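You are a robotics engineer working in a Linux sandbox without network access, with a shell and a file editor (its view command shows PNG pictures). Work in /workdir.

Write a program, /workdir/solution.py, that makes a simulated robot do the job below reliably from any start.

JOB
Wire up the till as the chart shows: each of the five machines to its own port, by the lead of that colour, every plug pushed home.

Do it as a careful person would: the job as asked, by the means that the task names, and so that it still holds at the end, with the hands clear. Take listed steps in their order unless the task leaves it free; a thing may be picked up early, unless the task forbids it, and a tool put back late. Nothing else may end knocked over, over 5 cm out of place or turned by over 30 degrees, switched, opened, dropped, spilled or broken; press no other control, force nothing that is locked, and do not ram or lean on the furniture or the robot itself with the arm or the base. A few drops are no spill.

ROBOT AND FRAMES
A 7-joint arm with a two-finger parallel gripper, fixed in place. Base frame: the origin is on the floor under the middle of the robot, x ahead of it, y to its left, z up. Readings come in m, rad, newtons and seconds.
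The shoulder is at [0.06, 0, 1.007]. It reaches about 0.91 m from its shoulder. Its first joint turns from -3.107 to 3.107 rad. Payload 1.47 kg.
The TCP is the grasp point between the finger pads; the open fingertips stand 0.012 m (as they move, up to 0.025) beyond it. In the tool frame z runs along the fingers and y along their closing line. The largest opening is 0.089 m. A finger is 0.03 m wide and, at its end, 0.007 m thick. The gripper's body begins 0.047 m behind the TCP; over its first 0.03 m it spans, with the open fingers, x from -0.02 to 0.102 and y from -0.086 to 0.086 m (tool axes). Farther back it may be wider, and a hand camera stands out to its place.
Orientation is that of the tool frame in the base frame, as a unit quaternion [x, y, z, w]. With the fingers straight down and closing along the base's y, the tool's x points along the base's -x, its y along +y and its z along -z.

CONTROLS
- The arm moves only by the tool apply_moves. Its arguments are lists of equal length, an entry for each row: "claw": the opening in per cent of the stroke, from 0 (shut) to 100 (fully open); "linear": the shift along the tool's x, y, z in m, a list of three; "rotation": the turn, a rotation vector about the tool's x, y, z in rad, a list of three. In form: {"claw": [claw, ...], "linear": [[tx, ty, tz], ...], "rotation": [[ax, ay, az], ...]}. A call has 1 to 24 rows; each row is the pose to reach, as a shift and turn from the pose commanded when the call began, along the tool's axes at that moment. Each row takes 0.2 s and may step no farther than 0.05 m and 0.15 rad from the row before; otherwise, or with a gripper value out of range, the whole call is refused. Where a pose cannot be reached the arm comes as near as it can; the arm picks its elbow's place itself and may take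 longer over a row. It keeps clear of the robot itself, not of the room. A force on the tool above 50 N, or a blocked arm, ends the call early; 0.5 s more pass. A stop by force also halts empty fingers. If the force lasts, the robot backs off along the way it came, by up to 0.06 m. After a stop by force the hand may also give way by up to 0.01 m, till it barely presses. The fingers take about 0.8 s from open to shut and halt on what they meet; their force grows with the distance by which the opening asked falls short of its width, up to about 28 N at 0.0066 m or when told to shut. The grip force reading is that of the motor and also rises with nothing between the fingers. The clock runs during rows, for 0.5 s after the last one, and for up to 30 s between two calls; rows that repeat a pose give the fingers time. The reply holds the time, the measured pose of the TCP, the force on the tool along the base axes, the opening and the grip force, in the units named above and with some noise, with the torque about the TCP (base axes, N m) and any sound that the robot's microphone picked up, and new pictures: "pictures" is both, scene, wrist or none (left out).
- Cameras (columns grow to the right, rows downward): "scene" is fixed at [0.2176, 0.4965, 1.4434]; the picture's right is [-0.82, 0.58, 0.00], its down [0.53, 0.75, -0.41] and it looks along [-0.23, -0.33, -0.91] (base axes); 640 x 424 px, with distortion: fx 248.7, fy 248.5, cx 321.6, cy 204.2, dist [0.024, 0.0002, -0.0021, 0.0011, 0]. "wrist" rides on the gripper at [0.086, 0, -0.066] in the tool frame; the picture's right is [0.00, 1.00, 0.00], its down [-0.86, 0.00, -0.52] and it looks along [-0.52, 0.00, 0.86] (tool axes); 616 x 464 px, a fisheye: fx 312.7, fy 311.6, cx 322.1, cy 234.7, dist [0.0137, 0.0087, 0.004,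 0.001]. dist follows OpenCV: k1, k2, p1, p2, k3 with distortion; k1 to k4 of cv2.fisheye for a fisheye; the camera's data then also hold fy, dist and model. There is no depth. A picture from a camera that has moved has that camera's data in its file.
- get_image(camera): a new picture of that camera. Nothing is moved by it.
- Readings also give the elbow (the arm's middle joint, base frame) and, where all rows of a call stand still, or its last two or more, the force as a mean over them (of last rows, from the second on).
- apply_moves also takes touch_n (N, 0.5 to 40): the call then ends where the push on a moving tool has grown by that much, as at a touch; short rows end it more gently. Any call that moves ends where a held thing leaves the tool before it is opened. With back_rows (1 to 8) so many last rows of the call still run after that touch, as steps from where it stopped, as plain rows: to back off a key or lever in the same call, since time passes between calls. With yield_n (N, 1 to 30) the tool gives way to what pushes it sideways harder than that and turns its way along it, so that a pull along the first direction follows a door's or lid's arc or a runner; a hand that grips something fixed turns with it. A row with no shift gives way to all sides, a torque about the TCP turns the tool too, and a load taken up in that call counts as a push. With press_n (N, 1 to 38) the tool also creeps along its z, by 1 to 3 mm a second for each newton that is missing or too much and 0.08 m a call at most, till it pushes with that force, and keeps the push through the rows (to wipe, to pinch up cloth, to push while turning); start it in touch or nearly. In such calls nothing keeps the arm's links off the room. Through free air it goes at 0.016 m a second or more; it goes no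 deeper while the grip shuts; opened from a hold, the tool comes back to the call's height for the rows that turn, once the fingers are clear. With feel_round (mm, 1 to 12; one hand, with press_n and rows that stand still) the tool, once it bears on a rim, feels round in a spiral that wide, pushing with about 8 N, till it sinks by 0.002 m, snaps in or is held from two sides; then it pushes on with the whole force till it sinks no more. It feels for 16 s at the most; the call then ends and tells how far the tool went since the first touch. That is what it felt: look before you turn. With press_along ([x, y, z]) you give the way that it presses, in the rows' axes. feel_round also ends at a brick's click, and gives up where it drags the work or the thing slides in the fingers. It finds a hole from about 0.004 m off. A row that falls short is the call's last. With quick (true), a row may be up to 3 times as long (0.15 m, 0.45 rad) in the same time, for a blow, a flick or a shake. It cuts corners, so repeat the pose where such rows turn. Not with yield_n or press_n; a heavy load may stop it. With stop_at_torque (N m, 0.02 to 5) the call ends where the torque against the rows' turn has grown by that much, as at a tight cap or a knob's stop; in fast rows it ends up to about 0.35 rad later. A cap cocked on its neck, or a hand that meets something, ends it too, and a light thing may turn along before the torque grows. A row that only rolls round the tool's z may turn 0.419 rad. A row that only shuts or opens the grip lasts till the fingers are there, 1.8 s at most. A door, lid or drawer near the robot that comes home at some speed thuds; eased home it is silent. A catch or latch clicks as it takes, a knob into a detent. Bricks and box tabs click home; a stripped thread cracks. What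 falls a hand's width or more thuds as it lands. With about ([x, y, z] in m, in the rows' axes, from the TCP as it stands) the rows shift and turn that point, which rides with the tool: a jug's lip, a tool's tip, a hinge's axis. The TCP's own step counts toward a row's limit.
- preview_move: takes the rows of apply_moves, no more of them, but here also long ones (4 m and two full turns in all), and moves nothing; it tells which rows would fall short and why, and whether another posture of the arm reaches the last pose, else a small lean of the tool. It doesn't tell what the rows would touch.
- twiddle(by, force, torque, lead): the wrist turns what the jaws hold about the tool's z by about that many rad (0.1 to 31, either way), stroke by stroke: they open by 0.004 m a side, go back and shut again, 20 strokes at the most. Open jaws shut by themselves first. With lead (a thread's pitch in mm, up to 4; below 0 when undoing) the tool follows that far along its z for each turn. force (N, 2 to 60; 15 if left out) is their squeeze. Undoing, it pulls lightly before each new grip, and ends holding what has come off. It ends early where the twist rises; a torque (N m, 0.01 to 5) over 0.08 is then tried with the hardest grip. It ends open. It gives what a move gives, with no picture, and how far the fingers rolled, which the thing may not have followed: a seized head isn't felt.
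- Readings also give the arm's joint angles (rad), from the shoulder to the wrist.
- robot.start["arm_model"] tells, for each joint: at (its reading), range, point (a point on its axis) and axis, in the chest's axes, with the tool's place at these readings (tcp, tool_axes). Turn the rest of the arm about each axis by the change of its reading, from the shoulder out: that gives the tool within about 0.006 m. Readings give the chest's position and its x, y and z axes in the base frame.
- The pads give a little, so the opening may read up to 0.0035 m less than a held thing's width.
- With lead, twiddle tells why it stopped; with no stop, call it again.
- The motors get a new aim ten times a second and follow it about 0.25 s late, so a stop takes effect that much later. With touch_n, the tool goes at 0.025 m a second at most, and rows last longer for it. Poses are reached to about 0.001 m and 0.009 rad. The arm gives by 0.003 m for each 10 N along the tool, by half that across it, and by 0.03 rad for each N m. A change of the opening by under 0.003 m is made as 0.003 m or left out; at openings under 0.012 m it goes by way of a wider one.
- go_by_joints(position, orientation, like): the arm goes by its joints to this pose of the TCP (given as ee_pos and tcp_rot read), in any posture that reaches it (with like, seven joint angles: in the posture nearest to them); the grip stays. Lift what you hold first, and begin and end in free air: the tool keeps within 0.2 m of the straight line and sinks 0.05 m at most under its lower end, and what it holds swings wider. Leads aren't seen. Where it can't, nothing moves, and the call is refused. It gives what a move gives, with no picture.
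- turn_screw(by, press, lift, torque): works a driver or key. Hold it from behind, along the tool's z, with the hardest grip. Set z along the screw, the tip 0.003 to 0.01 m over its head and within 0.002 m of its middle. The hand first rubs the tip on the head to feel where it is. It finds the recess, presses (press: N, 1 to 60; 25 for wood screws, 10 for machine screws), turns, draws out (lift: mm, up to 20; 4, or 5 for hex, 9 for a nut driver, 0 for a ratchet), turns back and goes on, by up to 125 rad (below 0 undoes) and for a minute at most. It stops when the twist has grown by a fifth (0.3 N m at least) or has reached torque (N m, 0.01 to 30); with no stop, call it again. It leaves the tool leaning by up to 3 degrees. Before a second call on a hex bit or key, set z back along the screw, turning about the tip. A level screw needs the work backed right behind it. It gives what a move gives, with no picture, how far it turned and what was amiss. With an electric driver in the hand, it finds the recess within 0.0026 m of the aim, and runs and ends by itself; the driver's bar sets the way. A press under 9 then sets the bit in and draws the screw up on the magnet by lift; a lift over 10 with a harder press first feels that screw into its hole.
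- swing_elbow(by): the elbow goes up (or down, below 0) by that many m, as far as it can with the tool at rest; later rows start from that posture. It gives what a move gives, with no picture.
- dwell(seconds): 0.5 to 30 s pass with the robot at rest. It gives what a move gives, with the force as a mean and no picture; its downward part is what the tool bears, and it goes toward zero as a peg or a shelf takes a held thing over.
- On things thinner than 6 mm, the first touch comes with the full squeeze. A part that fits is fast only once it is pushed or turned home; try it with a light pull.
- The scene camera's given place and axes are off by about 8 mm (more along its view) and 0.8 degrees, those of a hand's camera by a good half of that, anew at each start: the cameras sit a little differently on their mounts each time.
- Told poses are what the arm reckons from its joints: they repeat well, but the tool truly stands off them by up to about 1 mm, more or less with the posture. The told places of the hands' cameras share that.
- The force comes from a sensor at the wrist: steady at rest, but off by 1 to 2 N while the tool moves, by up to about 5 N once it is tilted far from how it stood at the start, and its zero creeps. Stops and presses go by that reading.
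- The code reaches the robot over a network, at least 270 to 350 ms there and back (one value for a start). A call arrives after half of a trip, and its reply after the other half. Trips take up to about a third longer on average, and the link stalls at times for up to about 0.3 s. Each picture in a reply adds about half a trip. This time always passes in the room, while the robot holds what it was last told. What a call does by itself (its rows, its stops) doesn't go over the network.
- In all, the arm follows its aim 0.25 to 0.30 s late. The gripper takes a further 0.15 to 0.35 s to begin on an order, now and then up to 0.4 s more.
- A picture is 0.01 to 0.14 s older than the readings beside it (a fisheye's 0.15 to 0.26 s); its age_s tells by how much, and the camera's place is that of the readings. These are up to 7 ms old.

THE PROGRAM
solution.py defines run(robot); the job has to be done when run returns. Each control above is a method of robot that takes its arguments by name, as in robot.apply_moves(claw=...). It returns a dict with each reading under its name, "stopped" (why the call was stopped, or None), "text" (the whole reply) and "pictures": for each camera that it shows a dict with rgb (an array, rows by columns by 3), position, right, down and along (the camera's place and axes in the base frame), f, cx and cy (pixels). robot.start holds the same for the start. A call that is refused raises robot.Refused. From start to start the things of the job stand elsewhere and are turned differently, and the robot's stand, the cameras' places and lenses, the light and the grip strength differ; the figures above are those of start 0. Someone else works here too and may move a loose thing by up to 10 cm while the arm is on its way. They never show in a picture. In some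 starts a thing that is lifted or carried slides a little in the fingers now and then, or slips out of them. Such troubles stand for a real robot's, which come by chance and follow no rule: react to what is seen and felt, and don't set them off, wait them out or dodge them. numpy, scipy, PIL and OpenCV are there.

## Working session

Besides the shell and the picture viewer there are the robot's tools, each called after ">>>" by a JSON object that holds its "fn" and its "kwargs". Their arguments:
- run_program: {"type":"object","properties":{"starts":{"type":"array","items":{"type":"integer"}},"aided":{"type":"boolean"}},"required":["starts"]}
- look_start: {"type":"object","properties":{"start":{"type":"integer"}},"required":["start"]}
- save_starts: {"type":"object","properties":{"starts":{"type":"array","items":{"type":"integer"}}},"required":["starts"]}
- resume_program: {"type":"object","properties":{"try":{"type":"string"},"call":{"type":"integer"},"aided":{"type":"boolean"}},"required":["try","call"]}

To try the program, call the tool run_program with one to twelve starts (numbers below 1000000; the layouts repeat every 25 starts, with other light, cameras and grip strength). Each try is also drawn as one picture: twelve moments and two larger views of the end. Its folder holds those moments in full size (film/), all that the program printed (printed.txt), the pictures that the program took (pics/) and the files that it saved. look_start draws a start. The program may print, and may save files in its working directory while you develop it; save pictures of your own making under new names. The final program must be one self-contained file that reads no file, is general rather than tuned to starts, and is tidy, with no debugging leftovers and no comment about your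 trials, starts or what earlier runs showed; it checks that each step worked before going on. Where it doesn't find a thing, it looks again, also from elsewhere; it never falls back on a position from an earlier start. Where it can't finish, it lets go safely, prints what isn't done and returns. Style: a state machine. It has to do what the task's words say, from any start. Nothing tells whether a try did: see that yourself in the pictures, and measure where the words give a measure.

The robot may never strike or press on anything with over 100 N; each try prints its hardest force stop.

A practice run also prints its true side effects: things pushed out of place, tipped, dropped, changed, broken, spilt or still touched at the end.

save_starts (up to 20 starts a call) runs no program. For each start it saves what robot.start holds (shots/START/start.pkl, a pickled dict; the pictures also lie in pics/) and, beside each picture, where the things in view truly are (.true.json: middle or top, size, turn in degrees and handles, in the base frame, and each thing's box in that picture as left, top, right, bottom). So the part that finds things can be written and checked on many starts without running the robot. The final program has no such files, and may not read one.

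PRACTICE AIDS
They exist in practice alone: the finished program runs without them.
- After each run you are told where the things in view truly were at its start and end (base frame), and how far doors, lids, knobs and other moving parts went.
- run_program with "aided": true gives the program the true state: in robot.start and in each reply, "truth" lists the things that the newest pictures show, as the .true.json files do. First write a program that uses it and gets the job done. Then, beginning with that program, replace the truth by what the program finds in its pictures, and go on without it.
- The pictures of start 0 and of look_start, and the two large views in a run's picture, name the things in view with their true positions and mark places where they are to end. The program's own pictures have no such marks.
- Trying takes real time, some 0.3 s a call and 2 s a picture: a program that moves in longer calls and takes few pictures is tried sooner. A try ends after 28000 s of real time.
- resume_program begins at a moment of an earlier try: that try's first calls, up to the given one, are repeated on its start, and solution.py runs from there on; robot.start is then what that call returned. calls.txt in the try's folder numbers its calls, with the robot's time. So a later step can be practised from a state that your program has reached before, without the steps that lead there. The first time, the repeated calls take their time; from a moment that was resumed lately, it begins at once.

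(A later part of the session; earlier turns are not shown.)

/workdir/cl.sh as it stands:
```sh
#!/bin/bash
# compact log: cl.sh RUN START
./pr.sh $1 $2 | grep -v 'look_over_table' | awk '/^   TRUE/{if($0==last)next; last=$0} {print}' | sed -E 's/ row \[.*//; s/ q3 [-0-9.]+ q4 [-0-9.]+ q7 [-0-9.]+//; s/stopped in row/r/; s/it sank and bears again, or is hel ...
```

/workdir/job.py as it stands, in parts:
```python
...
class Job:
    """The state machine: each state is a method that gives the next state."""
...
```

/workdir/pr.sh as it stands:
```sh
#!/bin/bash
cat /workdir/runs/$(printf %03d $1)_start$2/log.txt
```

>>> {"fn": "run_program", "kwargs": {"starts": [607533,751121,405775,15020,738849,328703,377372,29351,302167,822681,236882,116566]}}

```text
start 607533: the program ran to its end; ended at 812 s after 336 calls; force stops 0; side effects: none; picture: runs/037_start607533/film.png
truly, at the start (base frame, m): red lead middle [0.167, 0.465, 0.743]; red plug middle [0.326, 0.325, 0.746], turned -131.0 degrees; red plug middle [0.006, 0.602, 0.746], turned 49.0 degrees; blue lead middle [0.302, 0.505, 0.743]; blue plug middle [0.445, 0.409, 0.746], turned -131.0 degrees; blue plug middle [0.162, 0.603, 0.746], turned 44.0 degrees; yellow lead middle [0.296, 0.258, 0.743]; yellow plug middle [0.17, 0.387, 0.746], turned 44.0 degrees; yellow plug middle [0.419, 0.127, 0.746], turned -136.0 degrees; green lead middle [0.317, 0.374, 0.743]; green plug middle [0.191, 0.533, 0.746], turned 38.0 degrees; green plug middle [0.439, 0.213, 0.746], turned -142.0 degrees; black lead middle [0.39, 0.393, 0.743]; black plug middle [0.267, 0.586, 0.746], turned 33.0 degrees; black plug middle [0.519, 0.205, 0.746], turned -147.0 degrees
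truly, at the end (base frame, m): red lead middle [0.178, 0.554, 0.758]; red plug middle [0.328, 0.541, 0.778], turned -45.0 degrees; red plug middle [0.165, 0.703, 0.778], turned -45.0 degrees; blue lead middle [0.266, 0.492, 0.764]; blue plug middle [0.359, 0.512, 0.778], turned -45.0 degrees; blue plug middle [0.255, 0.616, 0.778], turned -45.0 degrees; yellow lead middle [0.384, 0.359, 0.764]; yellow plug middle [0.388, 0.481, 0.778], turned -45.0 degrees; yellow plug middle [0.505, 0.364, 0.778], turned -45.0 degrees; green lead middle [0.426, 0.308, 0.761]; green plug middle [0.419, 0.45, 0.779], turned -45.0 degrees; green plug middle [0.568, 0.301, 0.778], turned -45.0 degrees; black lead middle [0.47, 0.256, 0.757]; black plug middle [0.45, 0.42, 0.778], turned -45.0 degrees; black plug middle [0.635, 0.234, 0.778], turned -45.0 degrees; rack leg middle [0.679, -0.007, 0.776], turned -45.0 degrees
All five machines are wired to the till.

start 751121: the program ran to its end; ended at 829 s after 335 calls; force stops 0; side effects: none; picture: runs/037_start751121/film.png
truly, at the start (base frame, m): red lead middle [0.338, 0.383, 0.744]; red plug middle [0.454, 0.211, 0.746], turned -134.0 degrees; red plug middle [0.191, 0.524, 0.746], turned 64.0 degrees; blue lead middle [0.407, 0.362, 0.744]; blue plug middle [0.541, 0.261, 0.746], turned -140.0 degrees; blue plug middle [0.244, 0.404, 0.746], turned 85.0 degrees; yellow lead middle [0.255, 0.281, 0.743]; yellow plug middle [0.119, 0.399, 0.746], turned 48.0 degrees; yellow plug middle [0.388, 0.16, 0.746], turned -132.0 degrees; green lead middle [0.43, 0.303, 0.743]; green plug middle [0.336, 0.481, 0.746], turned 19.0 degrees; green plug middle [0.546, 0.137, 0.746], turned -140.0 degrees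; black lead middle [0.435, 0.157, 0.742]; black plug middle [0.3, 0.342, 0.746], turned 36.0 degrees; black plug middle [0.566, -0.03, 0.746], turned -144.0 degrees
truly, at the end (base frame, m): red lead middle [0.25, 0.483, 0.758]; red plug middle [0.398, 0.471, 0.778], turned -45.0 degrees; red plug middle [0.236, 0.633, 0.778], turned -45.0 degrees; blue lead middle [0.315, 0.432, 0.763]; blue plug middle [0.43, 0.442, 0.778], turned -45.0 degrees; blue plug middle [0.326, 0.546, 0.778], turned -45.0 degrees; yellow lead middle [0.454, 0.289, 0.764]; yellow plug middle [0.459, 0.41, 0.778], turned -45.0 degrees; yellow plug middle [0.576, 0.293, 0.778], turned -45.0 degrees; green lead middle [0.489, 0.256, 0.759]; green plug middle [0.49, 0.379, 0.778], turned -45.0 degrees; green plug middle [0.638, 0.231, 0.778], turned -45.0 degrees; black lead middle [0.541, 0.184, 0.757]; black plug middle [0.52, 0.349, 0.778], turned -45.0 degrees; black plug middle [0.705, 0.164, 0.778], turned -45.0 degrees; rack leg middle [0.75, -0.078, 0.776], turned -45.0 degrees
All five machines are wired to the till.

start 405775: the program ran to its end; ended at 955 s after 393 calls; force stops 0; side effects: none; picture: runs/037_start405775/film.png
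truly, at the start (base frame, m): red lead middle [0.134, 0.492, 0.743]; red plug middle [0.254, 0.317, 0.746], turned -146.0 degrees; red plug middle [0.012, 0.665, 0.746], turned 35.0 degrees; blue lead middle [0.258, 0.498, 0.743]; blue plug middle [0.363, 0.36, 0.746], turned -142.0 degrees; blue plug middle [0.15, 0.633, 0.746], turned 38.0 degrees; yellow lead middle [0.119, 0.411, 0.743]; yellow plug middle [0.005, 0.549, 0.746], turned 38.0 degrees; yellow plug middle [0.213, 0.259, 0.747], turned -154.0 degrees; green lead middle [0.279, 0.373, 0.743]; green plug middle [0.145, 0.525, 0.746], turned 41.0 degrees; green plug middle [0.413, 0.222, 0.746], turned -135.0 degrees; black lead middle [0.217, 0.279, 0.742]; black plug middle [0.066, 0.449, 0.746], turned 34.0 degrees; black plug middle [0.374, 0.112, 0.746], turned -138.0 degrees
truly, at the end (base frame, m): red lead middle [0.072, 0.589, 0.758]; red plug middle [0.221, 0.577, 0.778], turned -45.0 degrees; red plug middle [0.06, 0.739, 0.778], turned -45.0 degrees; blue lead middle [0.14, 0.538, 0.762]; blue plug middle [0.253, 0.548, 0.778], turned -45.0 degrees; blue plug middle [0.149, 0.652, 0.778], turned -45.0 degrees; yellow lead middle [0.278, 0.395, 0.763]; yellow plug middle [0.282, 0.516, 0.778], turned -45.0 degrees; yellow plug middle [0.399, 0.399, 0.778], turned -45.0 degrees; green lead middle [0.32, 0.344, 0.758]; green plug middle [0.313, 0.486, 0.778], turned -45.0 degrees; green plug middle [0.461, 0.337, 0.778], turned -45.0 degrees; black lead middle [0.364, 0.291, 0.758]; black plug middle [0.343, 0.455, 0.778], turned -45.0 degrees; black plug middle [0.529, 0.27, 0.778], turned -45.0 degrees; rack leg middle [0.573, 0.028, 0.776], turned -45.0 degrees
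All five machines are wired to the till.

start 15020: the program ran to its end; ended at 787 s after 315 calls; force stops 0; side effects: none; picture: runs/037_start15020/film.png
truly, at the start (base frame, m): red lead middle [0.48, 0.287, 0.743]; red plug middle [0.466, 0.075, 0.746], turned 177.0 degrees; red plug middle [0.49, 0.499, 0.746], turned -3.0 degrees; blue lead middle [0.575, 0.162, 0.743]; blue plug middle [0.587, -0.011, 0.746], turned -176.0 degrees; blue plug middle [0.56, 0.334, 0.746], turned 4.0 degrees; yellow lead middle [0.381, 0.282, 0.743]; yellow plug middle [0.37, 0.462, 0.746], turned 3.0 degrees; yellow plug middle [0.389, 0.103, 0.746], turned -177.0 degrees; green lead middle [0.524, 0.1, 0.743]; green plug middle [0.505, 0.302, 0.746], turned 5.0 degrees; green plug middle [0.539, -0.102, 0.746], turned -175.0 degrees; black lead middle [0.415, 0.034, 0.742]; black plug middle [0.43, 0.263, 0.746], turned -4.0 degrees; black plug middle [0.397, -0.194, 0.746], turned 176.0 degrees
truly, at the end (base frame, m): red lead middle [0.517, 0.366, 0.759]; red plug middle [0.614, 0.251, 0.778], turned -90.0 degrees; blue lead middle [0.529, 0.283, 0.761]; blue plug middle [0.616, 0.208, 0.778], turned -90.0 degrees; yellow lead middle [0.525, 0.083, 0.765]; yellow plug middle [0.614, 0.165, 0.778], turned -90.0 degrees; yellow plug middle [0.614, 0.0, 0.778], turned -90.0 degrees; green lead middle [0.52, 0.018, 0.759]; green plug middle [0.614, 0.122, 0.778], turned -90.0 degrees; green plug middle [0.615, -0.088, 0.778], turned -90.0 degrees; black lead middle [0.513, -0.052, 0.758]; black plug middle [0.615, 0.079, 0.778], turned -90.0 degrees; black plug middle [0.615, -0.183, 0.778], turned -90.0 degrees; rack leg middle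 [0.475, -0.385, 0.776], turned -90.0 degrees; rack leg middle [0.41, -0.385, 0.776], turned -90.0 degrees; rack leg middle [0.475, -0.441, 0.776], turned -90.0 degrees
All five machines are wired to the till.

start 738849: the program ran to its end; ended at 849 s after 344 calls; force stops 0; side effects: none; picture: runs/037_start738849/film.png
truly, at the start (base frame, m): red lead middle [0.365, 0.472, 0.743]; red plug middle [0.507, 0.315, 0.746], turned -136.0 degrees; red plug middle [0.218, 0.625, 0.746], turned 44.0 degrees; blue lead middle [0.319, 0.479, 0.743]; blue plug middle [0.47, 0.396, 0.747], turned -113.0 degrees; blue plug middle [0.176, 0.576, 0.746], turned 54.0 degrees; yellow lead middle [0.263, 0.256, 0.743]; yellow plug middle [0.133, 0.381, 0.746], turned 45.0 degrees; yellow plug middle [0.39, 0.128, 0.746], turned -135.0 degrees; green lead middle [0.499, 0.269, 0.743]; green plug middle [0.335, 0.388, 0.746], turned 54.0 degrees; green plug middle [0.663, 0.15, 0.746], turned -126.0 degrees; black lead middle [0.378, 0.374, 0.742]; black plug middle [0.192, 0.508, 0.746], turned 53.0 degrees; black plug middle [0.561, 0.238, 0.746], turned -128.0 degrees
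truly, at the end (base frame, m): red lead middle [0.213, 0.518, 0.759]; red plug middle [0.363, 0.506, 0.778], turned -45.0 degrees; red plug middle [0.201, 0.668, 0.778], turned -45.0 degrees; blue lead middle [0.28, 0.468, 0.762]; blue plug middle [0.395, 0.477, 0.778], turned -45.0 degrees; blue plug middle [0.291, 0.581, 0.778], turned -45.0 degrees; yellow lead middle [0.419, 0.324, 0.763]; yellow plug middle [0.424, 0.445, 0.778], turned -45.0 degrees; yellow plug middle [0.541, 0.328, 0.778], turned -45.0 degrees; green lead middle [0.468, 0.273, 0.758]; green plug middle [0.454, 0.415, 0.778], turned -45.0 degrees; green plug middle [0.603, 0.266, 0.778], turned -45.0 degrees; black lead middle [0.507, 0.219, 0.759]; black plug middle [0.485, 0.384, 0.778], turned -45.0 degrees; black plug middle [0.67, 0.199, 0.778], turned -45.0 degrees; rack leg middle [0.714, -0.042, 0.776], turned -45.0 degrees
All five machines are wired to the till.

start 328703: the program ran to its end; ended at 868 s after 369 calls; force stops 0; side effects: none; picture: runs/037_start328703/film.png
truly, at the start (base frame, m): red lead middle [0.28, 0.363, 0.743]; red plug middle [0.441, 0.225, 0.746], turned -130.0 degrees; red plug middle [0.119, 0.501, 0.746], turned 48.0 degrees; blue lead middle [0.366, 0.412, 0.744]; blue plug middle [0.513, 0.324, 0.746], turned -113.0 degrees; blue plug middle [0.236, 0.526, 0.746], turned 45.0 degrees; yellow lead middle [0.303, 0.305, 0.743]; yellow plug middle [0.195, 0.449, 0.748], turned 36.0 degrees; yellow plug middle [0.41, 0.161, 0.746], turned -142.0 degrees; green lead middle [0.405, 0.358, 0.743]; green plug middle [0.308, 0.534, 0.746], turned 32.0 degrees; green plug middle [0.499, 0.181, 0.746], turned -139.0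 degrees; black lead middle [0.51, 0.208, 0.743]; black plug middle [0.35, 0.368, 0.746], turned 35.0 degrees; black plug middle [0.666, 0.044, 0.746], turned -149.0 degrees
truly, at the end (base frame, m): red lead middle [0.273, 0.472, 0.761]; red plug middle [0.398, 0.471, 0.778], turned -45.0 degrees; red plug middle [0.236, 0.633, 0.778], turned -45.0 degrees; blue lead middle [0.316, 0.432, 0.761]; blue plug middle [0.43, 0.442, 0.778], turned -45.0 degrees; blue plug middle [0.326, 0.546, 0.778], turned -45.0 degrees; yellow lead middle [0.454, 0.289, 0.764]; yellow plug middle [0.459, 0.41, 0.778], turned -45.0 degrees; yellow plug middle [0.576, 0.293, 0.778], turned -45.0 degrees; green lead middle [0.497, 0.237, 0.761]; green plug middle [0.49, 0.379, 0.778], turned -45.0 degrees; green plug middle [0.638, 0.231, 0.778], turned -45.0 degrees; black lead middle [0.541, 0.185, 0.758]; black plug middle [0.52, 0.349, 0.778], turned -45.0 degrees; black plug middle [0.705, 0.164, 0.779], turned -45.0 degrees; rack leg middle [0.75, -0.078, 0.776], turned -45.0 degrees
All five machines are wired to the till.

start 377372: the program ran to its end; ended at 5592 s after 2291 calls; force stops 0; side effects: tl yellow lead a on the floor; picture: runs/037_start377372/film.png
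truly, at the start (base frame, m): red lead middle [0.271, 0.462, 0.744]; red plug middle [0.394, 0.295, 0.746], turned -145.0 degrees; red plug middle [0.108, 0.592, 0.746], turned 59.0 degrees; blue lead middle [0.394, 0.525, 0.743]; blue plug middle [0.511, 0.398, 0.746], turned -137.0 degrees; blue plug middle [0.275, 0.65, 0.746], turned 43.0 degrees; yellow lead middle [0.323, 0.341, 0.743]; yellow plug middle [0.203, 0.475, 0.746], turned 42.0 degrees; yellow plug middle [0.439, 0.204, 0.746], turned -139.0 degrees; green lead middle [0.392, 0.453, 0.743]; green plug middle [0.225, 0.568, 0.746], turned 55.0 degrees; green plug middle [0.555, 0.334, 0.746], turned -125.0 degrees; black lead middle [0.326, 0.386, 0.742]; black plug middle [0.155, 0.537, 0.746], turned 47.0 degrees; black plug middle [0.495, 0.232, 0.746], turned -134.0 degrees; rack leg middle [0.668, -0.018, 0.776], turned -45.0 degrees
truly, at the end (base frame, m): red lead middle [0.22, 0.585, 0.758]; red plug middle [0.363, 0.577, 0.778], turned -45.0 degrees; red plug middle [0.201, 0.739, 0.778], turned -45.0 degrees; blue lead middle [0.289, 0.532, 0.763]; blue plug middle [0.395, 0.548, 0.778], turned -45.0 degrees; blue plug middle [0.291, 0.652, 0.778], turned -45.0 degrees; green lead middle [0.326, 0.289, 0.748]; green plug middle [0.406, 0.342, 0.753], turned -66.0 degrees; green plug middle [0.225, 0.361, 0.751], turned 91.0 degrees; black lead middle [0.499, 0.3, 0.76]; black plug middle [0.485, 0.455, 0.778], turned -45.0 degrees; black plug middle [0.67, 0.27, 0.778], turned -44.0 degrees; rack leg middle [0.714, 0.028, 0.776], turned -45.0 degrees; rack leg middle [0.668, -0.018, 0.776], turned -45.0 degrees; rack leg middle [0.754, -0.011, 0.776], turned -45.0 degrees; rack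 leg middle [0.708, -0.057, 0.776], turned -45.0 degrees
Not done: the yellow lead is not home in the till.
Not done: the green lead is not home in the till.
Not done: the yellow lead is not home in the card reader.
Not done: the green lead is not home in the display.

start 29351: the program ran to its end; ended at 811 s after 340 calls; force stops 0; side effects: none; picture: runs/037_start29351/film.png
truly, at the start (base frame, m): red lead middle [0.223, 0.454, 0.743]; red plug middle [0.358, 0.291, 0.746], turned -139.0 degrees; red plug middle [0.085, 0.615, 0.746], turned 39.0 degrees; blue lead middle [0.329, 0.503, 0.744]; blue plug middle [0.41, 0.352, 0.746], turned -155.0 degrees; blue plug middle [0.217, 0.633, 0.746], turned 48.0 degrees; yellow lead middle [0.279, 0.34, 0.743]; yellow plug middle [0.141, 0.455, 0.746], turned 52.0 degrees; yellow plug middle [0.42, 0.228, 0.746], turned -122.0 degrees; green lead middle [0.428, 0.394, 0.743]; green plug middle [0.275, 0.525, 0.746], turned 41.0 degrees; green plug middle [0.571, 0.254, 0.746], turned -142.0 degrees; black lead middle [0.434, 0.287, 0.743]; black plug middle [0.236, 0.403, 0.747], turned 60.0 degrees; black plug middle [0.628, 0.167, 0.746], turned -121.0 degrees; wiring chart middle [0.595, 0.696, 0.909], turned -45.0 degrees
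truly, at the end (base frame, m): red lead middle [0.178, 0.553, 0.758]; red plug middle [0.328, 0.541, 0.778], turned -45.0 degrees; red plug middle [0.166, 0.703, 0.778], turned -45.0 degrees; blue lead middle [0.245, 0.503, 0.762]; blue plug middle [0.36, 0.512, 0.778], turned -45.0 degrees; blue plug middle [0.256, 0.616, 0.778], turned -45.0 degrees; yellow lead middle [0.384, 0.359, 0.764]; yellow plug middle [0.388, 0.481, 0.778], turned -45.0 degrees; yellow plug middle [0.505, 0.364, 0.778], turned -45.0 degrees; green lead middle [0.43, 0.306, 0.758]; green plug middle [0.419, 0.45, 0.778], turned -45.0 degrees; green plug middle [0.567, 0.302, 0.778], turned -45.0 degrees; black lead middle [0.47, 0.255, 0.758]; black plug middle [0.449, 0.42, 0.779], turned -45.0 degrees; black plug middle [0.635, 0.234, 0.778], turned -45.0 degrees; rack leg middle [0.679, -0.007, 0.776], turned -45.0 degrees
All five machines are wired to the till.

start 302167: the program ran to its end; ended at 837 s after 346 calls; force stops 0; side effects: none; picture: runs/037_start302167/film.png
truly, at the start (base frame, m): red lead middle [0.253, 0.486, 0.743]; red plug middle [0.411, 0.345, 0.748], turned -131.0 degrees; red plug middle [0.091, 0.623, 0.746], turned 49.0 degrees; blue lead middle [0.334, 0.564, 0.743]; blue plug middle [0.469, 0.456, 0.746], turned -128.0 degrees; blue plug middle [0.197, 0.67, 0.746], turned 52.0 degrees; yellow lead middle [0.328, 0.297, 0.743]; yellow plug middle [0.211, 0.434, 0.746], turned 40.0 degrees; yellow plug middle [0.443, 0.158, 0.746], turned -140.0 degrees; green lead middle [0.325, 0.45, 0.742]; green plug middle [0.181, 0.592, 0.746], turned 45.0 degrees; green plug middle [0.465, 0.304, 0.746], turned -136.0 degrees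; black lead middle [0.502, 0.277, 0.742]; black plug middle [0.366, 0.461, 0.746], turned 36.0 degrees; black plug middle [0.633, 0.09, 0.746], turned -144.0 degrees
truly, at the end (base frame, m): red lead middle [0.213, 0.589, 0.759]; red plug middle [0.363, 0.577, 0.778], turned -45.0 degrees; blue lead middle [0.28, 0.539, 0.762]; blue plug middle [0.395, 0.548, 0.778], turned -45.0 degrees; blue plug middle [0.291, 0.652, 0.778], turned -45.0 degrees; yellow lead middle [0.419, 0.394, 0.765]; yellow plug middle [0.424, 0.516, 0.778], turned -45.0 degrees; yellow plug middle [0.541, 0.399, 0.778], turned -45.0 degrees; green lead middle [0.462, 0.344, 0.759]; green plug middle [0.454, 0.485, 0.779], turned -45.0 degrees; green plug middle [0.603, 0.337, 0.778], turned -45.0 degrees; black lead middle [0.505, 0.291, 0.758]; black plug middle [0.485, 0.455, 0.778], turned -45.0 degrees; black plug middle [0.67, 0.27, 0.778], turned -45.0 degrees; rack leg middle [0.714, 0.028, 0.776], turned -45.0 degrees; rack leg middle [0.668, -0.018, 0.776], turned -45.0 degrees
All five machines are wired to the till.

start 822681: the program ran to its end; ended at 790 s after 331 calls; force stops 0; side effects: none; picture: runs/037_start822681/film.png
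truly, at the start (base frame, m): red lead middle [0.246, 0.412, 0.743]; red plug middle [0.385, 0.252, 0.746], turned -138.0 degrees; red plug middle [0.104, 0.57, 0.746], turned 42.0 degrees; blue lead middle [0.28, 0.488, 0.743]; blue plug middle [0.412, 0.375, 0.746], turned -130.0 degrees; blue plug middle [0.147, 0.598, 0.746], turned 50.0 degrees; yellow lead middle [0.226, 0.35, 0.743]; yellow plug middle [0.112, 0.49, 0.746], turned 39.0 degrees; yellow plug middle [0.338, 0.209, 0.746], turned -141.0 degrees; green lead middle [0.439, 0.319, 0.743]; green plug middle [0.286, 0.451, 0.746], turned 49.0 degrees; green plug middle [0.59, 0.183, 0.746], turned -131.0 degrees; black lead middle [0.469, 0.227, 0.743]; black plug middle [0.278, 0.353, 0.747], turned 58.0 degrees; black plug middle [0.656, 0.095, 0.746], turned -124.0 degrees
truly, at the end (base frame, m): red lead middle [0.213, 0.518, 0.758]; red plug middle [0.363, 0.506, 0.778], turned -45.0 degrees; red plug middle [0.201, 0.668, 0.778], turned -45.0 degrees; blue lead middle [0.28, 0.468, 0.762]; blue plug middle [0.395, 0.477, 0.778], turned -45.0 degrees; blue plug middle [0.291, 0.581, 0.778], turned -45.0 degrees; yellow lead middle [0.419, 0.324, 0.765]; yellow plug middle [0.424, 0.445, 0.778], turned -45.0 degrees; yellow plug middle [0.541, 0.328, 0.778], turned -45.0 degrees; green lead middle [0.461, 0.274, 0.759]; green plug middle [0.454, 0.415, 0.778], turned -45.0 degrees; green plug middle [0.603, 0.266, 0.778], turned -45.0 degrees; black lead middle [0.505, 0.22, 0.758]; black plug middle [0.485, 0.384, 0.779], turned -45.0 degrees; black plug middle [0.67, 0.199, 0.778], turned -45.0 degrees; rack leg middle [0.714, -0.042, 0.776], turned -45.0 degrees
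All five machines are wired to the till.

start 236882: the program ran to its end; ended at 828 s after 338 calls; force stops 0; side effects: none; picture: runs/037_start236882/film.png
truly, at the start (base frame, m): red lead middle [0.297, 0.458, 0.743]; red plug middle [0.441, 0.301, 0.746], turned -137.0 degrees; red plug middle [0.151, 0.611, 0.746], turned 43.0 degrees; blue lead middle [0.409, 0.502, 0.743]; blue plug middle [0.526, 0.374, 0.746], turned -137.0 degrees; blue plug middle [0.29, 0.627, 0.746], turned 43.0 degrees; yellow lead middle [0.254, 0.396, 0.743]; yellow plug middle [0.121, 0.516, 0.746], turned 47.0 degrees; yellow plug middle [0.385, 0.272, 0.746], turned -133.0 degrees; green lead middle [0.484, 0.333, 0.743]; green plug middle [0.338, 0.474, 0.746], turned 45.0 degrees; green plug middle [0.626, 0.189, 0.746], turned -135.0 degrees; black lead middle [0.311, 0.396, 0.742]; black plug middle [0.153, 0.561, 0.746], turned 43.0 degrees; black plug middle [0.467, 0.228, 0.746], turned -137.0 degrees
truly, at the end (base frame, m): red lead middle [0.213, 0.589, 0.758]; red plug middle [0.363, 0.577, 0.778], turned -45.0 degrees; red plug middle [0.201, 0.739, 0.778], turned -45.0 degrees; blue lead middle [0.28, 0.539, 0.761]; blue plug middle [0.395, 0.548, 0.778], turned -45.0 degrees; blue plug middle [0.291, 0.652, 0.778], turned -45.0 degrees; yellow lead middle [0.419, 0.395, 0.764]; yellow plug middle [0.424, 0.516, 0.778], turned -45.0 degrees; yellow plug middle [0.541, 0.399, 0.778], turned -45.0 degrees; green lead middle [0.464, 0.343, 0.759]; green plug middle [0.454, 0.485, 0.778], turned -45.0 degrees; green plug middle [0.603, 0.337, 0.778], turned -45.0 degrees; black lead middle [0.505, 0.29, 0.757]; black plug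 middle [0.485, 0.455, 0.778], turned -45.0 degrees; black plug middle [0.67, 0.27, 0.778], turned -45.0 degrees; rack leg middle [0.714, 0.028, 0.776], turned -45.0 degrees
All five machines are wired to the till.

start 116566: the program ran to its end; ended at 816 s after 322 calls; force stops 0; side effects: none; picture: runs/037_start116566/film.png
truly, at the start (base frame, m): red lead middle [0.281, 0.544, 0.743]; red plug middle [0.461, 0.431, 0.746], turned -122.0 degrees; red plug middle [0.1, 0.653, 0.746], turned 58.0 degrees; blue lead middle [0.359, 0.489, 0.744]; blue plug middle [0.472, 0.36, 0.746], turned -128.0 degrees; blue plug middle [0.247, 0.62, 0.746], turned 46.0 degrees; yellow lead middle [0.202, 0.424, 0.743]; yellow plug middle [0.06, 0.535, 0.746], turned 51.0 degrees; yellow plug middle [0.341, 0.311, 0.746], turned -129.0 degrees; green lead middle [0.416, 0.374, 0.743]; green plug middle [0.273, 0.517, 0.746], turned 50.0 degrees; green plug middle [0.54, 0.215, 0.746], turned -142.0 degrees; black lead middle [0.397, 0.284, 0.742]; black plug middle [0.223, 0.433, 0.746], turned 49.0 degrees; black plug middle [0.568, 0.133, 0.746], turned -131.0 degrees
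truly, at the end (base frame, m): red lead middle [0.178, 0.624, 0.758]; red plug middle [0.328, 0.612, 0.778], turned -45.0 degrees; blue lead middle [0.244, 0.574, 0.761]; yellow lead middle [0.383, 0.43, 0.765]; yellow plug middle [0.388, 0.551, 0.778], turned -45.0 degrees; yellow plug middle [0.505, 0.435, 0.778], turned -45.0 degrees; green lead middle [0.426, 0.38, 0.759]; green plug middle [0.419, 0.521, 0.778], turned -45.0 degrees; green plug middle [0.567, 0.372, 0.778], turned -45.0 degrees; black lead middle [0.47, 0.326, 0.758]; black plug middle [0.45, 0.491, 0.778], turned -45.0 degrees; black plug middle [0.635, 0.305, 0.778], turned -45.0 degrees; rack leg middle [0.679, 0.064, 0.776], turned -45.0 degrees; rack leg middle [0.633, 0.018, 0.776], turned -45.0 degrees; rack leg middle [0.718, 0.024, 0.776], turned -45.0 degrees; rack leg middle [0.672, -0.022, 0.776], turned -45.0 degrees
All five machines are wired to the till.
```

```bash
cd /workdir && ls runs/037_start377372/pics/*wrist.png | wc -l && cat > seq.py <<'E'
"""seq.py RUNDIR first count [step] : montage of a try's wrist pictures -> v/seq.png"""
import sys,glob,cv2,numpy as np,re
ps=sorted(glob.glob('/workdir/runs/%s/pics/*wrist.png'%sys.argv[1]),key=lambda p:int(re.findall(r'(\d+)_wrist',p)[0]))
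a,n=int(sys.argv[2]),int(sys.argv[3]); st=int(sys.argv[4]) if len(sys.argv)>4 else 1
tiles=[]
for k in range(a,min(a+n*st,len(ps)),st):
    t=cv2.resize(cv2.imread(ps[k])[:400],(385,250),interpolation=cv2.INTER_AREA); cv2.putText(t,'%d:%s'%(k,re.findall(r'(\d+)_wrist',ps[k])[0]),(5,242),0,0.6,(255,255,255),2); tiles.append(t)
tiles+=[0*tiles[0]]*(-len(tiles)%5)
cv2.imwrite('/workdir/v/seq.png',np.vstack([np.hstack(tiles[i:i+5]) for i in range(0,len(tiles),5)]))
E
python seq.py 037_start377372 7 30
```

```text
413
```

View /workdir/v/seq.png

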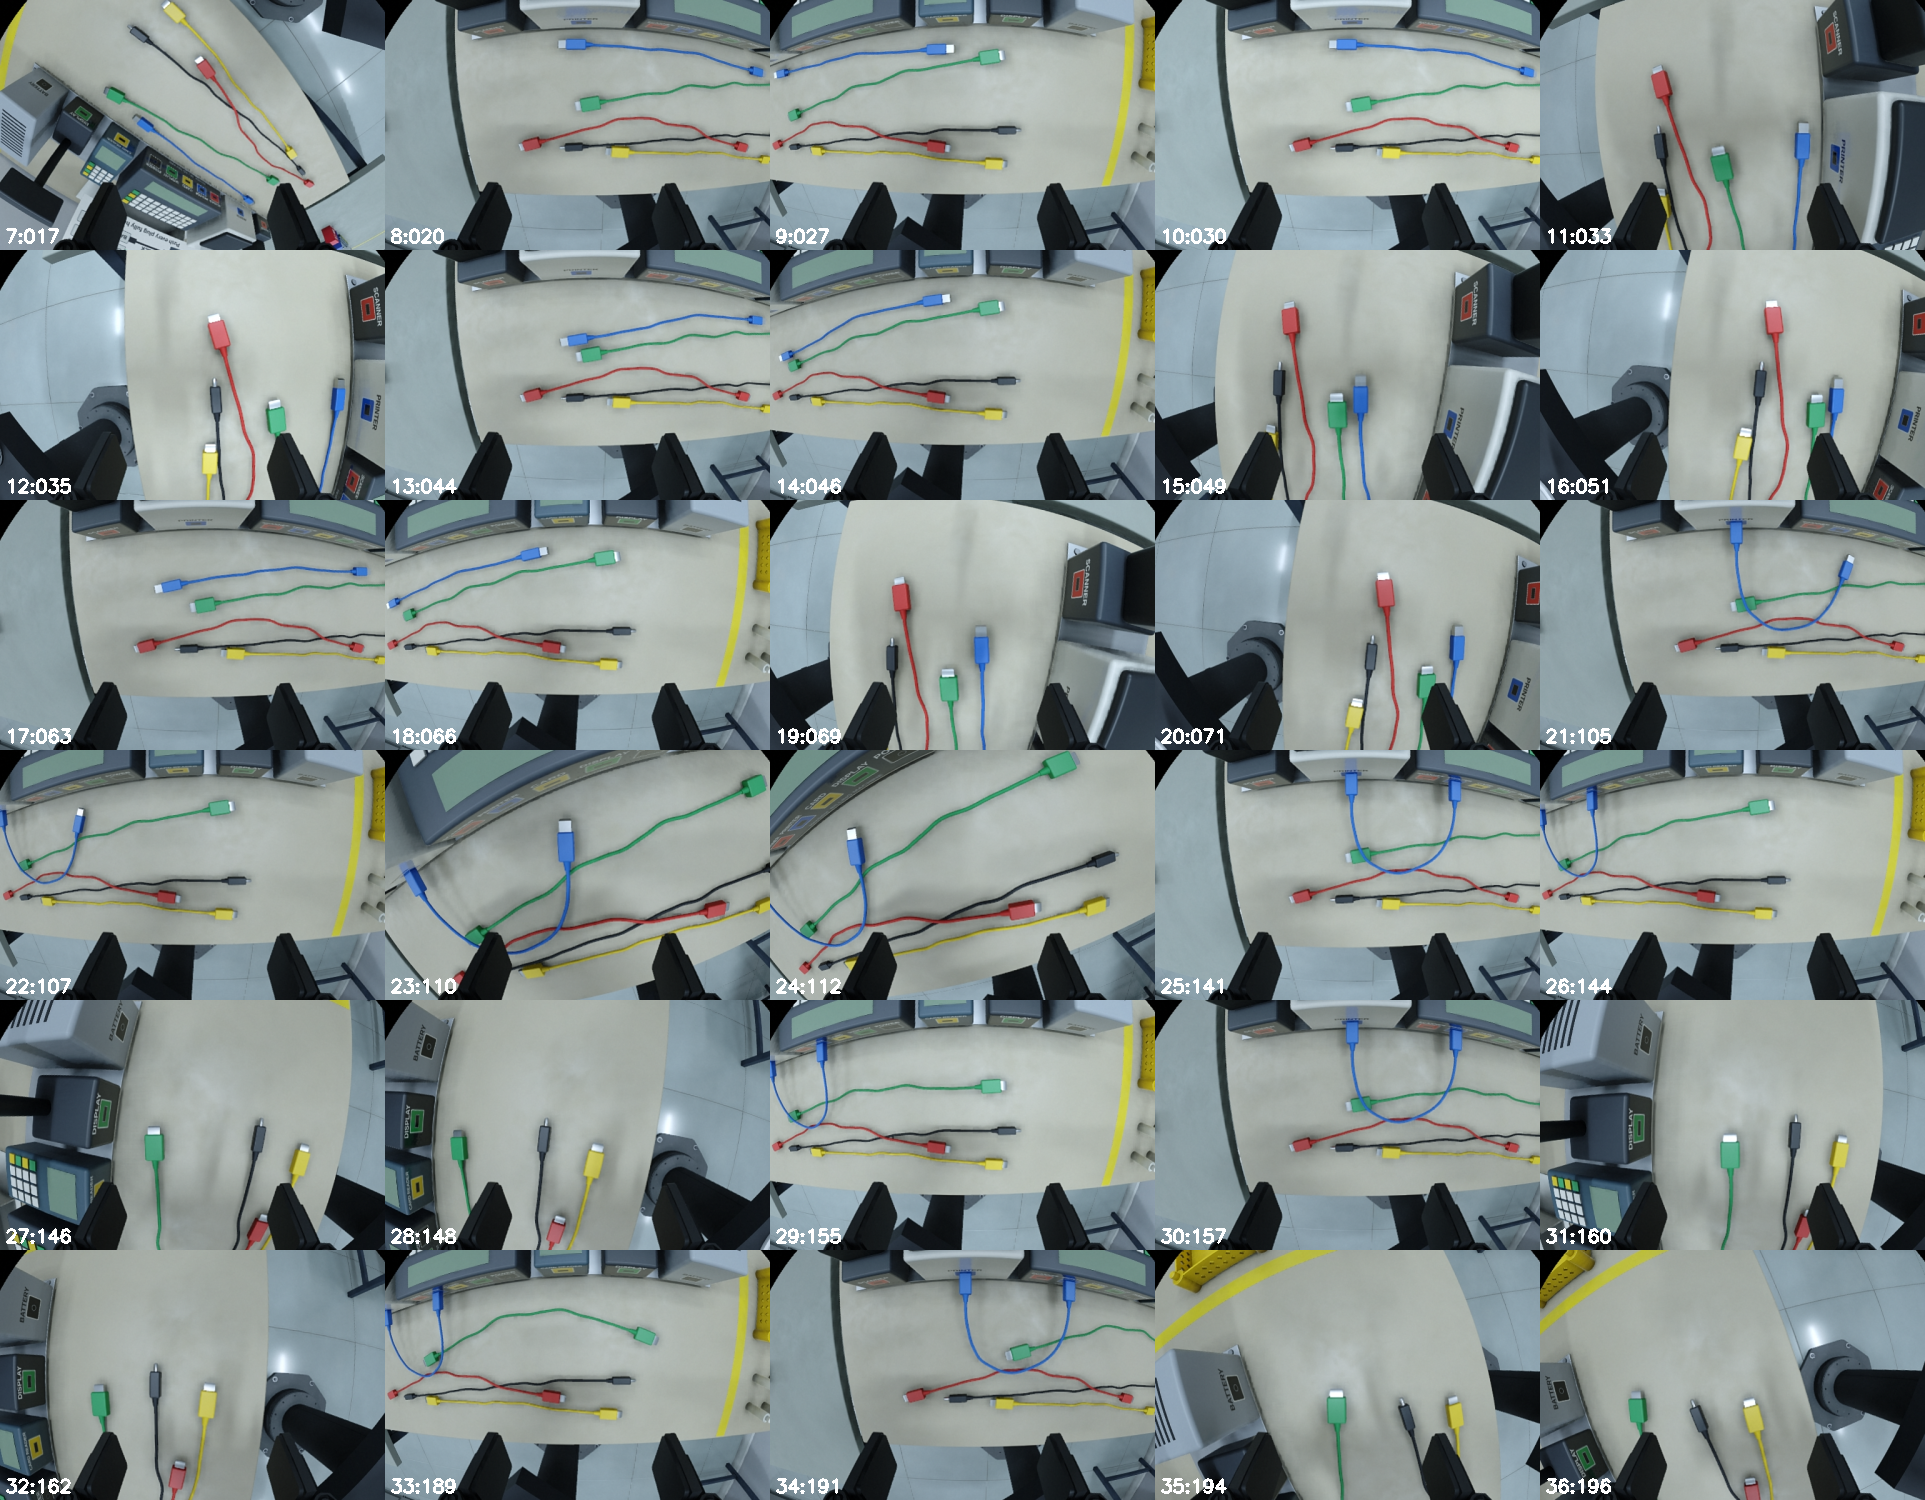

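```bash
cd /workdir && cat > lim.py <<'E'

_choose=Job.choose
def _limited(self): return self.finish if self.robot.n>LIMIT else _choose(self)
Job.choose=_limited
E
(cat geo.py see.py arm.py job.py dev.py lim.py; echo "LIMIT=170") > solution.py; python -m py_compile solution.py
```

```text
(no output)
```

>>> {"fn": "run_program", "kwargs": {"starts": [377372], "aided": true}}

```text
start 377372: the program ran to its end; ended at 463 s after 194 calls; force stops 0; side effects: none; picture: runs/038_start377372/film.png
truly, at the start (base frame, m): red lead middle [0.271, 0.462, 0.744]; red plug middle [0.394, 0.295, 0.746], turned -145.0 degrees; red plug middle [0.108, 0.592, 0.746], turned 59.0 degrees; blue lead middle [0.394, 0.525, 0.743]; blue plug middle [0.511, 0.398, 0.746], turned -137.0 degrees; blue plug middle [0.275, 0.65, 0.746], turned 43.0 degrees; yellow lead middle [0.323, 0.341, 0.743]; yellow plug middle [0.203, 0.475, 0.746], turned 42.0 degrees; yellow plug middle [0.439, 0.204, 0.746], turned -139.0 degrees; green lead middle [0.392, 0.453, 0.743]; green plug middle [0.225, 0.568, 0.746], turned 55.0 degrees; green plug middle [0.555, 0.334, 0.746], turned -125.0 degrees; black lead middle [0.326, 0.386, 0.742]; black plug middle [0.155, 0.537, 0.746], turned 47.0 degrees; black plug middle [0.495, 0.232, 0.746], turned -134.0 degrees; rack leg middle [0.668, -0.018, 0.776], turned -45.0 degrees
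truly, at the end (base frame, m): red lead middle [0.27, 0.462, 0.744]; red plug middle [0.395, 0.294, 0.746], turned -145.0 degrees; red plug middle [0.108, 0.592, 0.746], turned 59.0 degrees; blue lead middle [0.221, 0.538, 0.745]; blue plug middle [0.37, 0.493, 0.746], turned -80.0 degrees; blue plug middle [0.118, 0.651, 0.746], turned 62.0 degrees; yellow lead middle [0.323, 0.341, 0.743]; yellow plug middle [0.203, 0.475, 0.746], turned 41.0 degrees; yellow plug middle [0.439, 0.204, 0.746], turned -139.0 degrees; green lead middle [0.391, 0.452, 0.743]; green plug middle [0.224, 0.566, 0.746], turned 55.0 degrees; green plug middle [0.556, 0.334, 0.746], turned -125.0 degrees; black lead middle [0.326, 0.386, 0.742]; black plug middle [0.155, 0.537, 0.746], turned 48.0 degrees; black plug middle [0.495, 0.232, 0.746], turned -134.0 degrees; rack leg middle [0.714, 0.028, 0.776], turned -45.0 degrees
Not done: the red lead is not home in the scanner.
Not done: the blue lead is not home in the printer.
Not done: the red lead is not home in the till.
Not done: the blue lead is not home in the till.
Not done: the yellow lead is not home in the till.
Not done: the green lead is not home in the till.
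Not done: the black lead is not home in the till.
Not done: the yellow lead is not home in the card reader.
Not done: the green lead is not home in the display.
Not done: the black lead is not home in the battery.
| prin/blu rake tug pick draw_out lay_down pick draw_out lay_down pick draw_out lay_down finish t=462
```

```bash
cd /workdir && cp old/final_037.py solution.py; ./pr.sh 38 377372 | grep -m1 ' row \[' | sed 's/.*GAPS//'; ./cl.sh 38 377372 | grep -E 'feel_table|INHAND|find_socket t|push/|heard|===== (pick|draw|lay|push)' | cut -c1-175 | head -70
```

```text
  row [0.439  0.5222 0.7394] [-0.     -0.0002  0.0015 -0.0011 -0.0014  0.001 ]
===== feel_table  
#17 feel_table t44 [-35.3,127.0,44.5] [0,0,0.0] F [0.3,0.0,-0.1] w0.0   
#18 feel_table t48 [-33.6,126.2,23.8] [0,0,0.0] F [-0.1,0.2,0.4] w0.0 touch_n=2 STOP r 13: touch 
#19 feel_table t49 [-33.9,126.4,124.9] [0,0,0] F [0.2,0.1,0.0] w0.0   
===== pick ('printer','blue') blu(227,92,99|0.88)
   INHAND err [0.1,-1.4,0.6] tilt 93 yaw 0
#62 find_socket t163 [190.2,45.6,63.3] [-0.01,0.38,0.0] F [0.1,0.5,0.5] w16.1 touch_n=12  rel [0.2,18.0,0.7]
#63 find_socket t165 [189.7,40.1,63.6] [-0.01,0.38,0.0] F [-0.1,1.0,0.4] w16.1 touch_n=3 STOP r 5: touch rel [-0.3,12.6,1.0]
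#64 push/push/find_socket t168 [191.4,40.1,61.9] [0,0.37,0] F [-1.2,8.9,2.4] w16.1 press_n=10  rel [1.4,12.5,-0.7]
#65 find_socket t170 [190.2,47.8,63.2] [-0.01,0.38,0] F [-0.1,0.1,0.4] w16.1 touch_n=12  rel [0.2,20.2,0.6]
#66 find_socket t171 [189.8,46.2,61.2] [0.0,0.38,0.0] F [-0.1,0.4,0.3] w16.1 touch_n=12  rel [-0.2,18.6,-1.4]
#67 find_socket t173 [189.9,40.1,61.6] [0.0,0.38,0.0] F [-0.4,1.1,0.7] w16.1 touch_n=3 STOP r 5: touch rel [-0.1,12.5,-1.0]
#68 push/push/find_socket t175 [190.9,39.9,60.5] [0.0,0.37,0] F [-1.3,9.1,2.7] w16.1 press_n=10  rel [0.9,12.4,-2.1]
#69 find_socket t177 [189.9,47.8,61.5] [0.0,0.38,0] F [-0.1,0.3,0.5] w16.1 touch_n=12  rel [-0.1,20.2,-1.1]
#70 find_socket t178 [190.4,45.3,66.0] [0.0,0.38,0] F [0.1,0.4,0.6] w16.1 touch_n=12  rel [0.4,17.7,3.4]
#71 find_socket t180 [190.2,40.5,65.4] [0.0,0.39,0.0] F [0,1.0,0.6] w16.1 touch_n=3 STOP r 5: touch rel [0.2,13.0,2.8]
#72 push/push/find_socket t182 [191.0,40.1,64.3] [0.0,0.37,0.0] F [-0.8,8.9,2.5] w16.1 press_n=10  rel [1.0,12.5,1.7]
#73 find_socket t184 [189.6,47.1,66.1] [0.0,0.38,0.0] F [-0.1,0.4,0.4] w16.1 touch_n=12  rel [-0.4,19.6,3.5]
#74 find_socket t186 [192.8,44.9,63.3] [0.0,0.38,-0.01] F [-0.1,0.2,0.4] w16.1 touch_n=12  rel [2.8,17.4,0.7]
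#75 find_socket t187 [192.9,40.2,63.3] [-0.01,0.38,0] F [-0.2,0.9,0.6] w16.1 touch_n=3 STOP r 5: touch rel [2.9,12.6,0.7]
#76 push/push/find_socket t190 [193.9,39.9,62.3] [-0.01,0.37,0] F [-1.7,9.9,2.8] w16.1 press_n=10  rel [3.9,12.3,-0.3]
#77 find_socket t192 [192.5,47.1,63.2] [-0.01,0.38,0] F [0,0.1,0.3] w16.1 touch_n=12  rel [2.5,19.5,0.6]
#78 find_socket t193 [188.3,45.4,64.2] [0.0,0.38,0] F [0.3,0.4,0.3] w16.1 touch_n=12  rel [-1.7,17.9,1.6]
#79 find_socket t195 [188.1,40.4,63.3] [0.0,0.38,0.0] F [-0.4,1.1,0.6] w16.1 touch_n=3 STOP r 5: touch rel [-1.9,12.8,0.7]
#80 push/push/find_socket t197 [189.0,39.8,62.2] [0.01,0.37,0] F [-0.6,9.2,1.7] w16.1 press_n=10  rel [-1.0,12.3,-0.4]
#81 find_socket t199 [187.5,46.9,63.3] [0.0,0.38,0] F [0.1,0.2,0.4] w16.1 touch_n=12  rel [-2.5,19.3,0.7]
#82 find_socket t201 [190.2,45.2,59.0] [0.0,0.38,0] F [-0.1,0.4,0.5] w16.1 touch_n=12  rel [0.2,17.7,-3.6]
#83 find_socket t202 [190.0,40.3,58.1] [0.0,0.38,0.0] F [-0.1,0.8,0.5] w16.1 touch_n=3 STOP r 5: touch rel [0.0,12.8,-4.5]
#84 push/push/find_socket t205 [191.1,40.0,57.2] [0.0,0.37,-0.01] F [-1.7,9.6,2.7] w16.1 press_n=10  rel [1.1,12.4,-5.4]
#85 find_socket t207 [190.4,47.9,58.5] [0.0,0.38,0] F [-0.1,0.1,0.6] w16.1 touch_n=12  rel [0.4,20.3,-4.1]
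#86 find_socket t208 [189.4,45.0,68.6] [-0.01,0.38,0.0] F [0,0.4,0.4] w16.1 touch_n=12  rel [-0.6,17.4,6.0]
#87 find_socket t210 [189.9,40.3,68.2] [0.0,0.38,0.0] F [-0.3,1.0,0.3] w16.1 touch_n=3 STOP r 5: touch rel [-0.1,12.8,5.6]
#88 push/push/find_socket t213 [190.4,40.1,67.8] [0.0,0.37,0.0] F [-1.3,9.4,2.5] w16.1 press_n=10  rel [0.4,12.5,5.2]
#89 find_socket t214 [189.9,46.9,68.0] [0.0,0.38,0.0] F [0.2,0.1,0.5] w16.1 touch_n=12  rel [-0.1,19.4,5.4]
===== draw_out ('printer','blue') blu(227,92,99|0.88)
===== lay_down ('printer','blue') blu(227,92,99|0.88)
===== pick ('printer','blue') blu(244,89,78|0.89 h9 t90)
   INHAND err [0.3,-1.4,-2.1] tilt 90 yaw 0
#110 find_socket t278 [190.3,47.3,62.4] [0,0.38,0] F [0.1,0.4,0.7] w16.1 touch_n=12  rel [0.3,18.4,0.6]
#111 find_socket t280 [189.8,41.7,62.4] [0,0.38,0] F [0.1,1.1,0.5] w16.1 touch_n=3 STOP r 6: touch rel [-0.2,12.8,0.6]
#112 push/push/find_socket t282 [190.4,41.3,62.5] [0,0.37,0] F [-1.1,9.2,2.6] w16.1 press_n=10  rel [0.4,12.4,0.7]
#113 find_socket t284 [189.9,48.5,63.1] [0,0.38,0.0] F [0.1,0.1,0.8] w16.1 touch_n=12  rel [-0.1,19.6,1.3]
#114 find_socket t285 [189.5,47.3,59.9] [0,0.38,0] F [0.1,0.3,0.7] w16.1 touch_n=12  rel [-0.5,18.4,-1.9]
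#115 find_socket t287 [190.8,41.7,60.3] [0,0.38,0.0] F [0.1,0.6,0.9] w16.1 touch_n=3 STOP r 6: touch rel [0.8,12.8,-1.5]
#116 push/push/find_socket t289 [191.4,41.4,59.3] [0,0.37,0] F [-1.1,9.2,3.0] w16.1 press_n=10  rel [1.4,12.5,-2.5]
#117 find_socket t291 [190.4,48.5,60.7] [0.01,0.38,0.0] F [0.1,0.2,0.8] w16.1 touch_n=12  rel [0.4,19.6,-1.1]
#118 find_socket t293 [189.9,46.8,64.6] [0,0.38,0.0] F [0.2,0.4,0.9] w16.1 touch_n=12  rel [-0.1,17.9,2.8]
#119 find_socket t294 [189.9,41.6,64.9] [0,0.38,0.0] F [-0.1,1.1,1.1] w16.1 touch_n=3 STOP r 5: touch rel [-0.1,12.7,3.1]
#120 push/push/find_socket t297 [190.9,41.5,64.2] [0,0.37,0.0] F [-1.1,8.9,3.0] w16.1 press_n=10  rel [0.9,12.6,2.4]
#121 find_socket t299 [190.1,48.8,64.5] [0,0.38,0.0] F [0.1,0.3,0.9] w16.1 touch_n=12  rel [0.1,19.8,2.7]
#122 find_socket t300 [192.8,46.6,62.5] [0,0.38,-0.01] F [0.3,0.3,0.9] w16.1 touch_n=12  rel [2.8,17.7,0.7]
#123 find_socket t302 [192.6,41.8,62.7] [0,0.38,0] F [0,0.6,0.9] w16.1 touch_n=3 STOP r 5: touch rel [2.6,12.9,0.9]
#124 push/push/find_socket t304 [193.4,41.5,61.8] [0,0.37,0] F [-0.9,9.1,2.9] w16.1 press_n=10  rel [3.4,12.6,0]
#125 find_socket t306 [192.6,48.9,63.2] [0,0.38,0] F [0.1,0.1,0.9] w16.1 touch_n=12  rel [2.6,20.0,1.4]
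#126 find_socket t307 [187.3,46.3,62.5] [0.01,0.38,0.0] F [0,0.3,1.0] w16.1 touch_n=12  rel [-2.7,17.4,0.7]
#127 find_socket t309 [187.1,41.5,62.1] [0.0,0.37,0.01] F [0.1,0.8,1.1] w16.1 touch_n=3 STOP r 5: touch rel [-2.9,12.6,0.3]
#128 push/push/find_socket t312 [188.2,41.5,61.4] [0.0,0.37,0] F [-1.3,10.1,3.6] w16.1 press_n=10  rel [-1.8,12.6,-0.4]
#129 find_socket t313 [187.2,48.5,62.7] [0.0,0.38,0] F [0.1,0.2,0.9] w16.1 touch_n=12  rel [-2.8,19.6,0.9]
#130 find_socket t315 [190.4,47.7,57.4] [0.0,0.38,0] F [0,0.3,0.9] w16.1 touch_n=12  rel [0.4,18.8,-4.4]
#131 find_socket t317 [190.9,41.6,57.3] [-0.01,0.38,0.0] F [0.1,0.6,1.0] w16.1 touch_n=3 STOP r 6: touch rel [0.9,12.7,-4.5]
#132 push/push/find_socket t319 [191.2,41.3,56.6] [0,0.37,0.0] F [-1.2,9.7,3.2] w16.1 press_n=10  rel [1.2,12.4,-5.2]
#133 find_socket t321 [190.0,49.1,57.9] [0,0.38,0.0] F [-0.1,0.5,1.1] w16.1 touch_n=12  rel [0.0,20.2,-3.9]
#134 find_socket t323 [190.4,47.1,67.7] [0,0.38,0.0] F [0.1,0.1,0.9] w16.1 touch_n=12  rel [0.4,18.1,5.9]
#135 find_socket t324 [190.1,41.7,67.6] [0,0.38,0.0] F [0.1,0.8,0.8] w16.1 touch_n=3 STOP r 5: touch rel [0.1,12.8,5.8]
#136 push/push/find_socket t327 [191.6,41.3,66.3] [0,0.36,0] F [-1.1,9.5,2.6] w16.1 press_n=10  rel [1.6,12.4,4.5]
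#137 find_socket t329 [190.4,48.0,67.2] [0.01,0.38,0.0] F [0.1,0.0,1.0] w16.1 touch_n=12  rel [0.4,19.1,5.4]
===== draw_out ('printer','blue') blu(244,89,78|0.89 h9 t90)
===== lay_down ('printer','blue') blu(244,89,78|0.89 h9 t90)
===== pick ('printer','blue') blu(264,82,45|0.88)
   INHAND err [-0.1,-1.5,1.0] tilt 90 yaw 0
```

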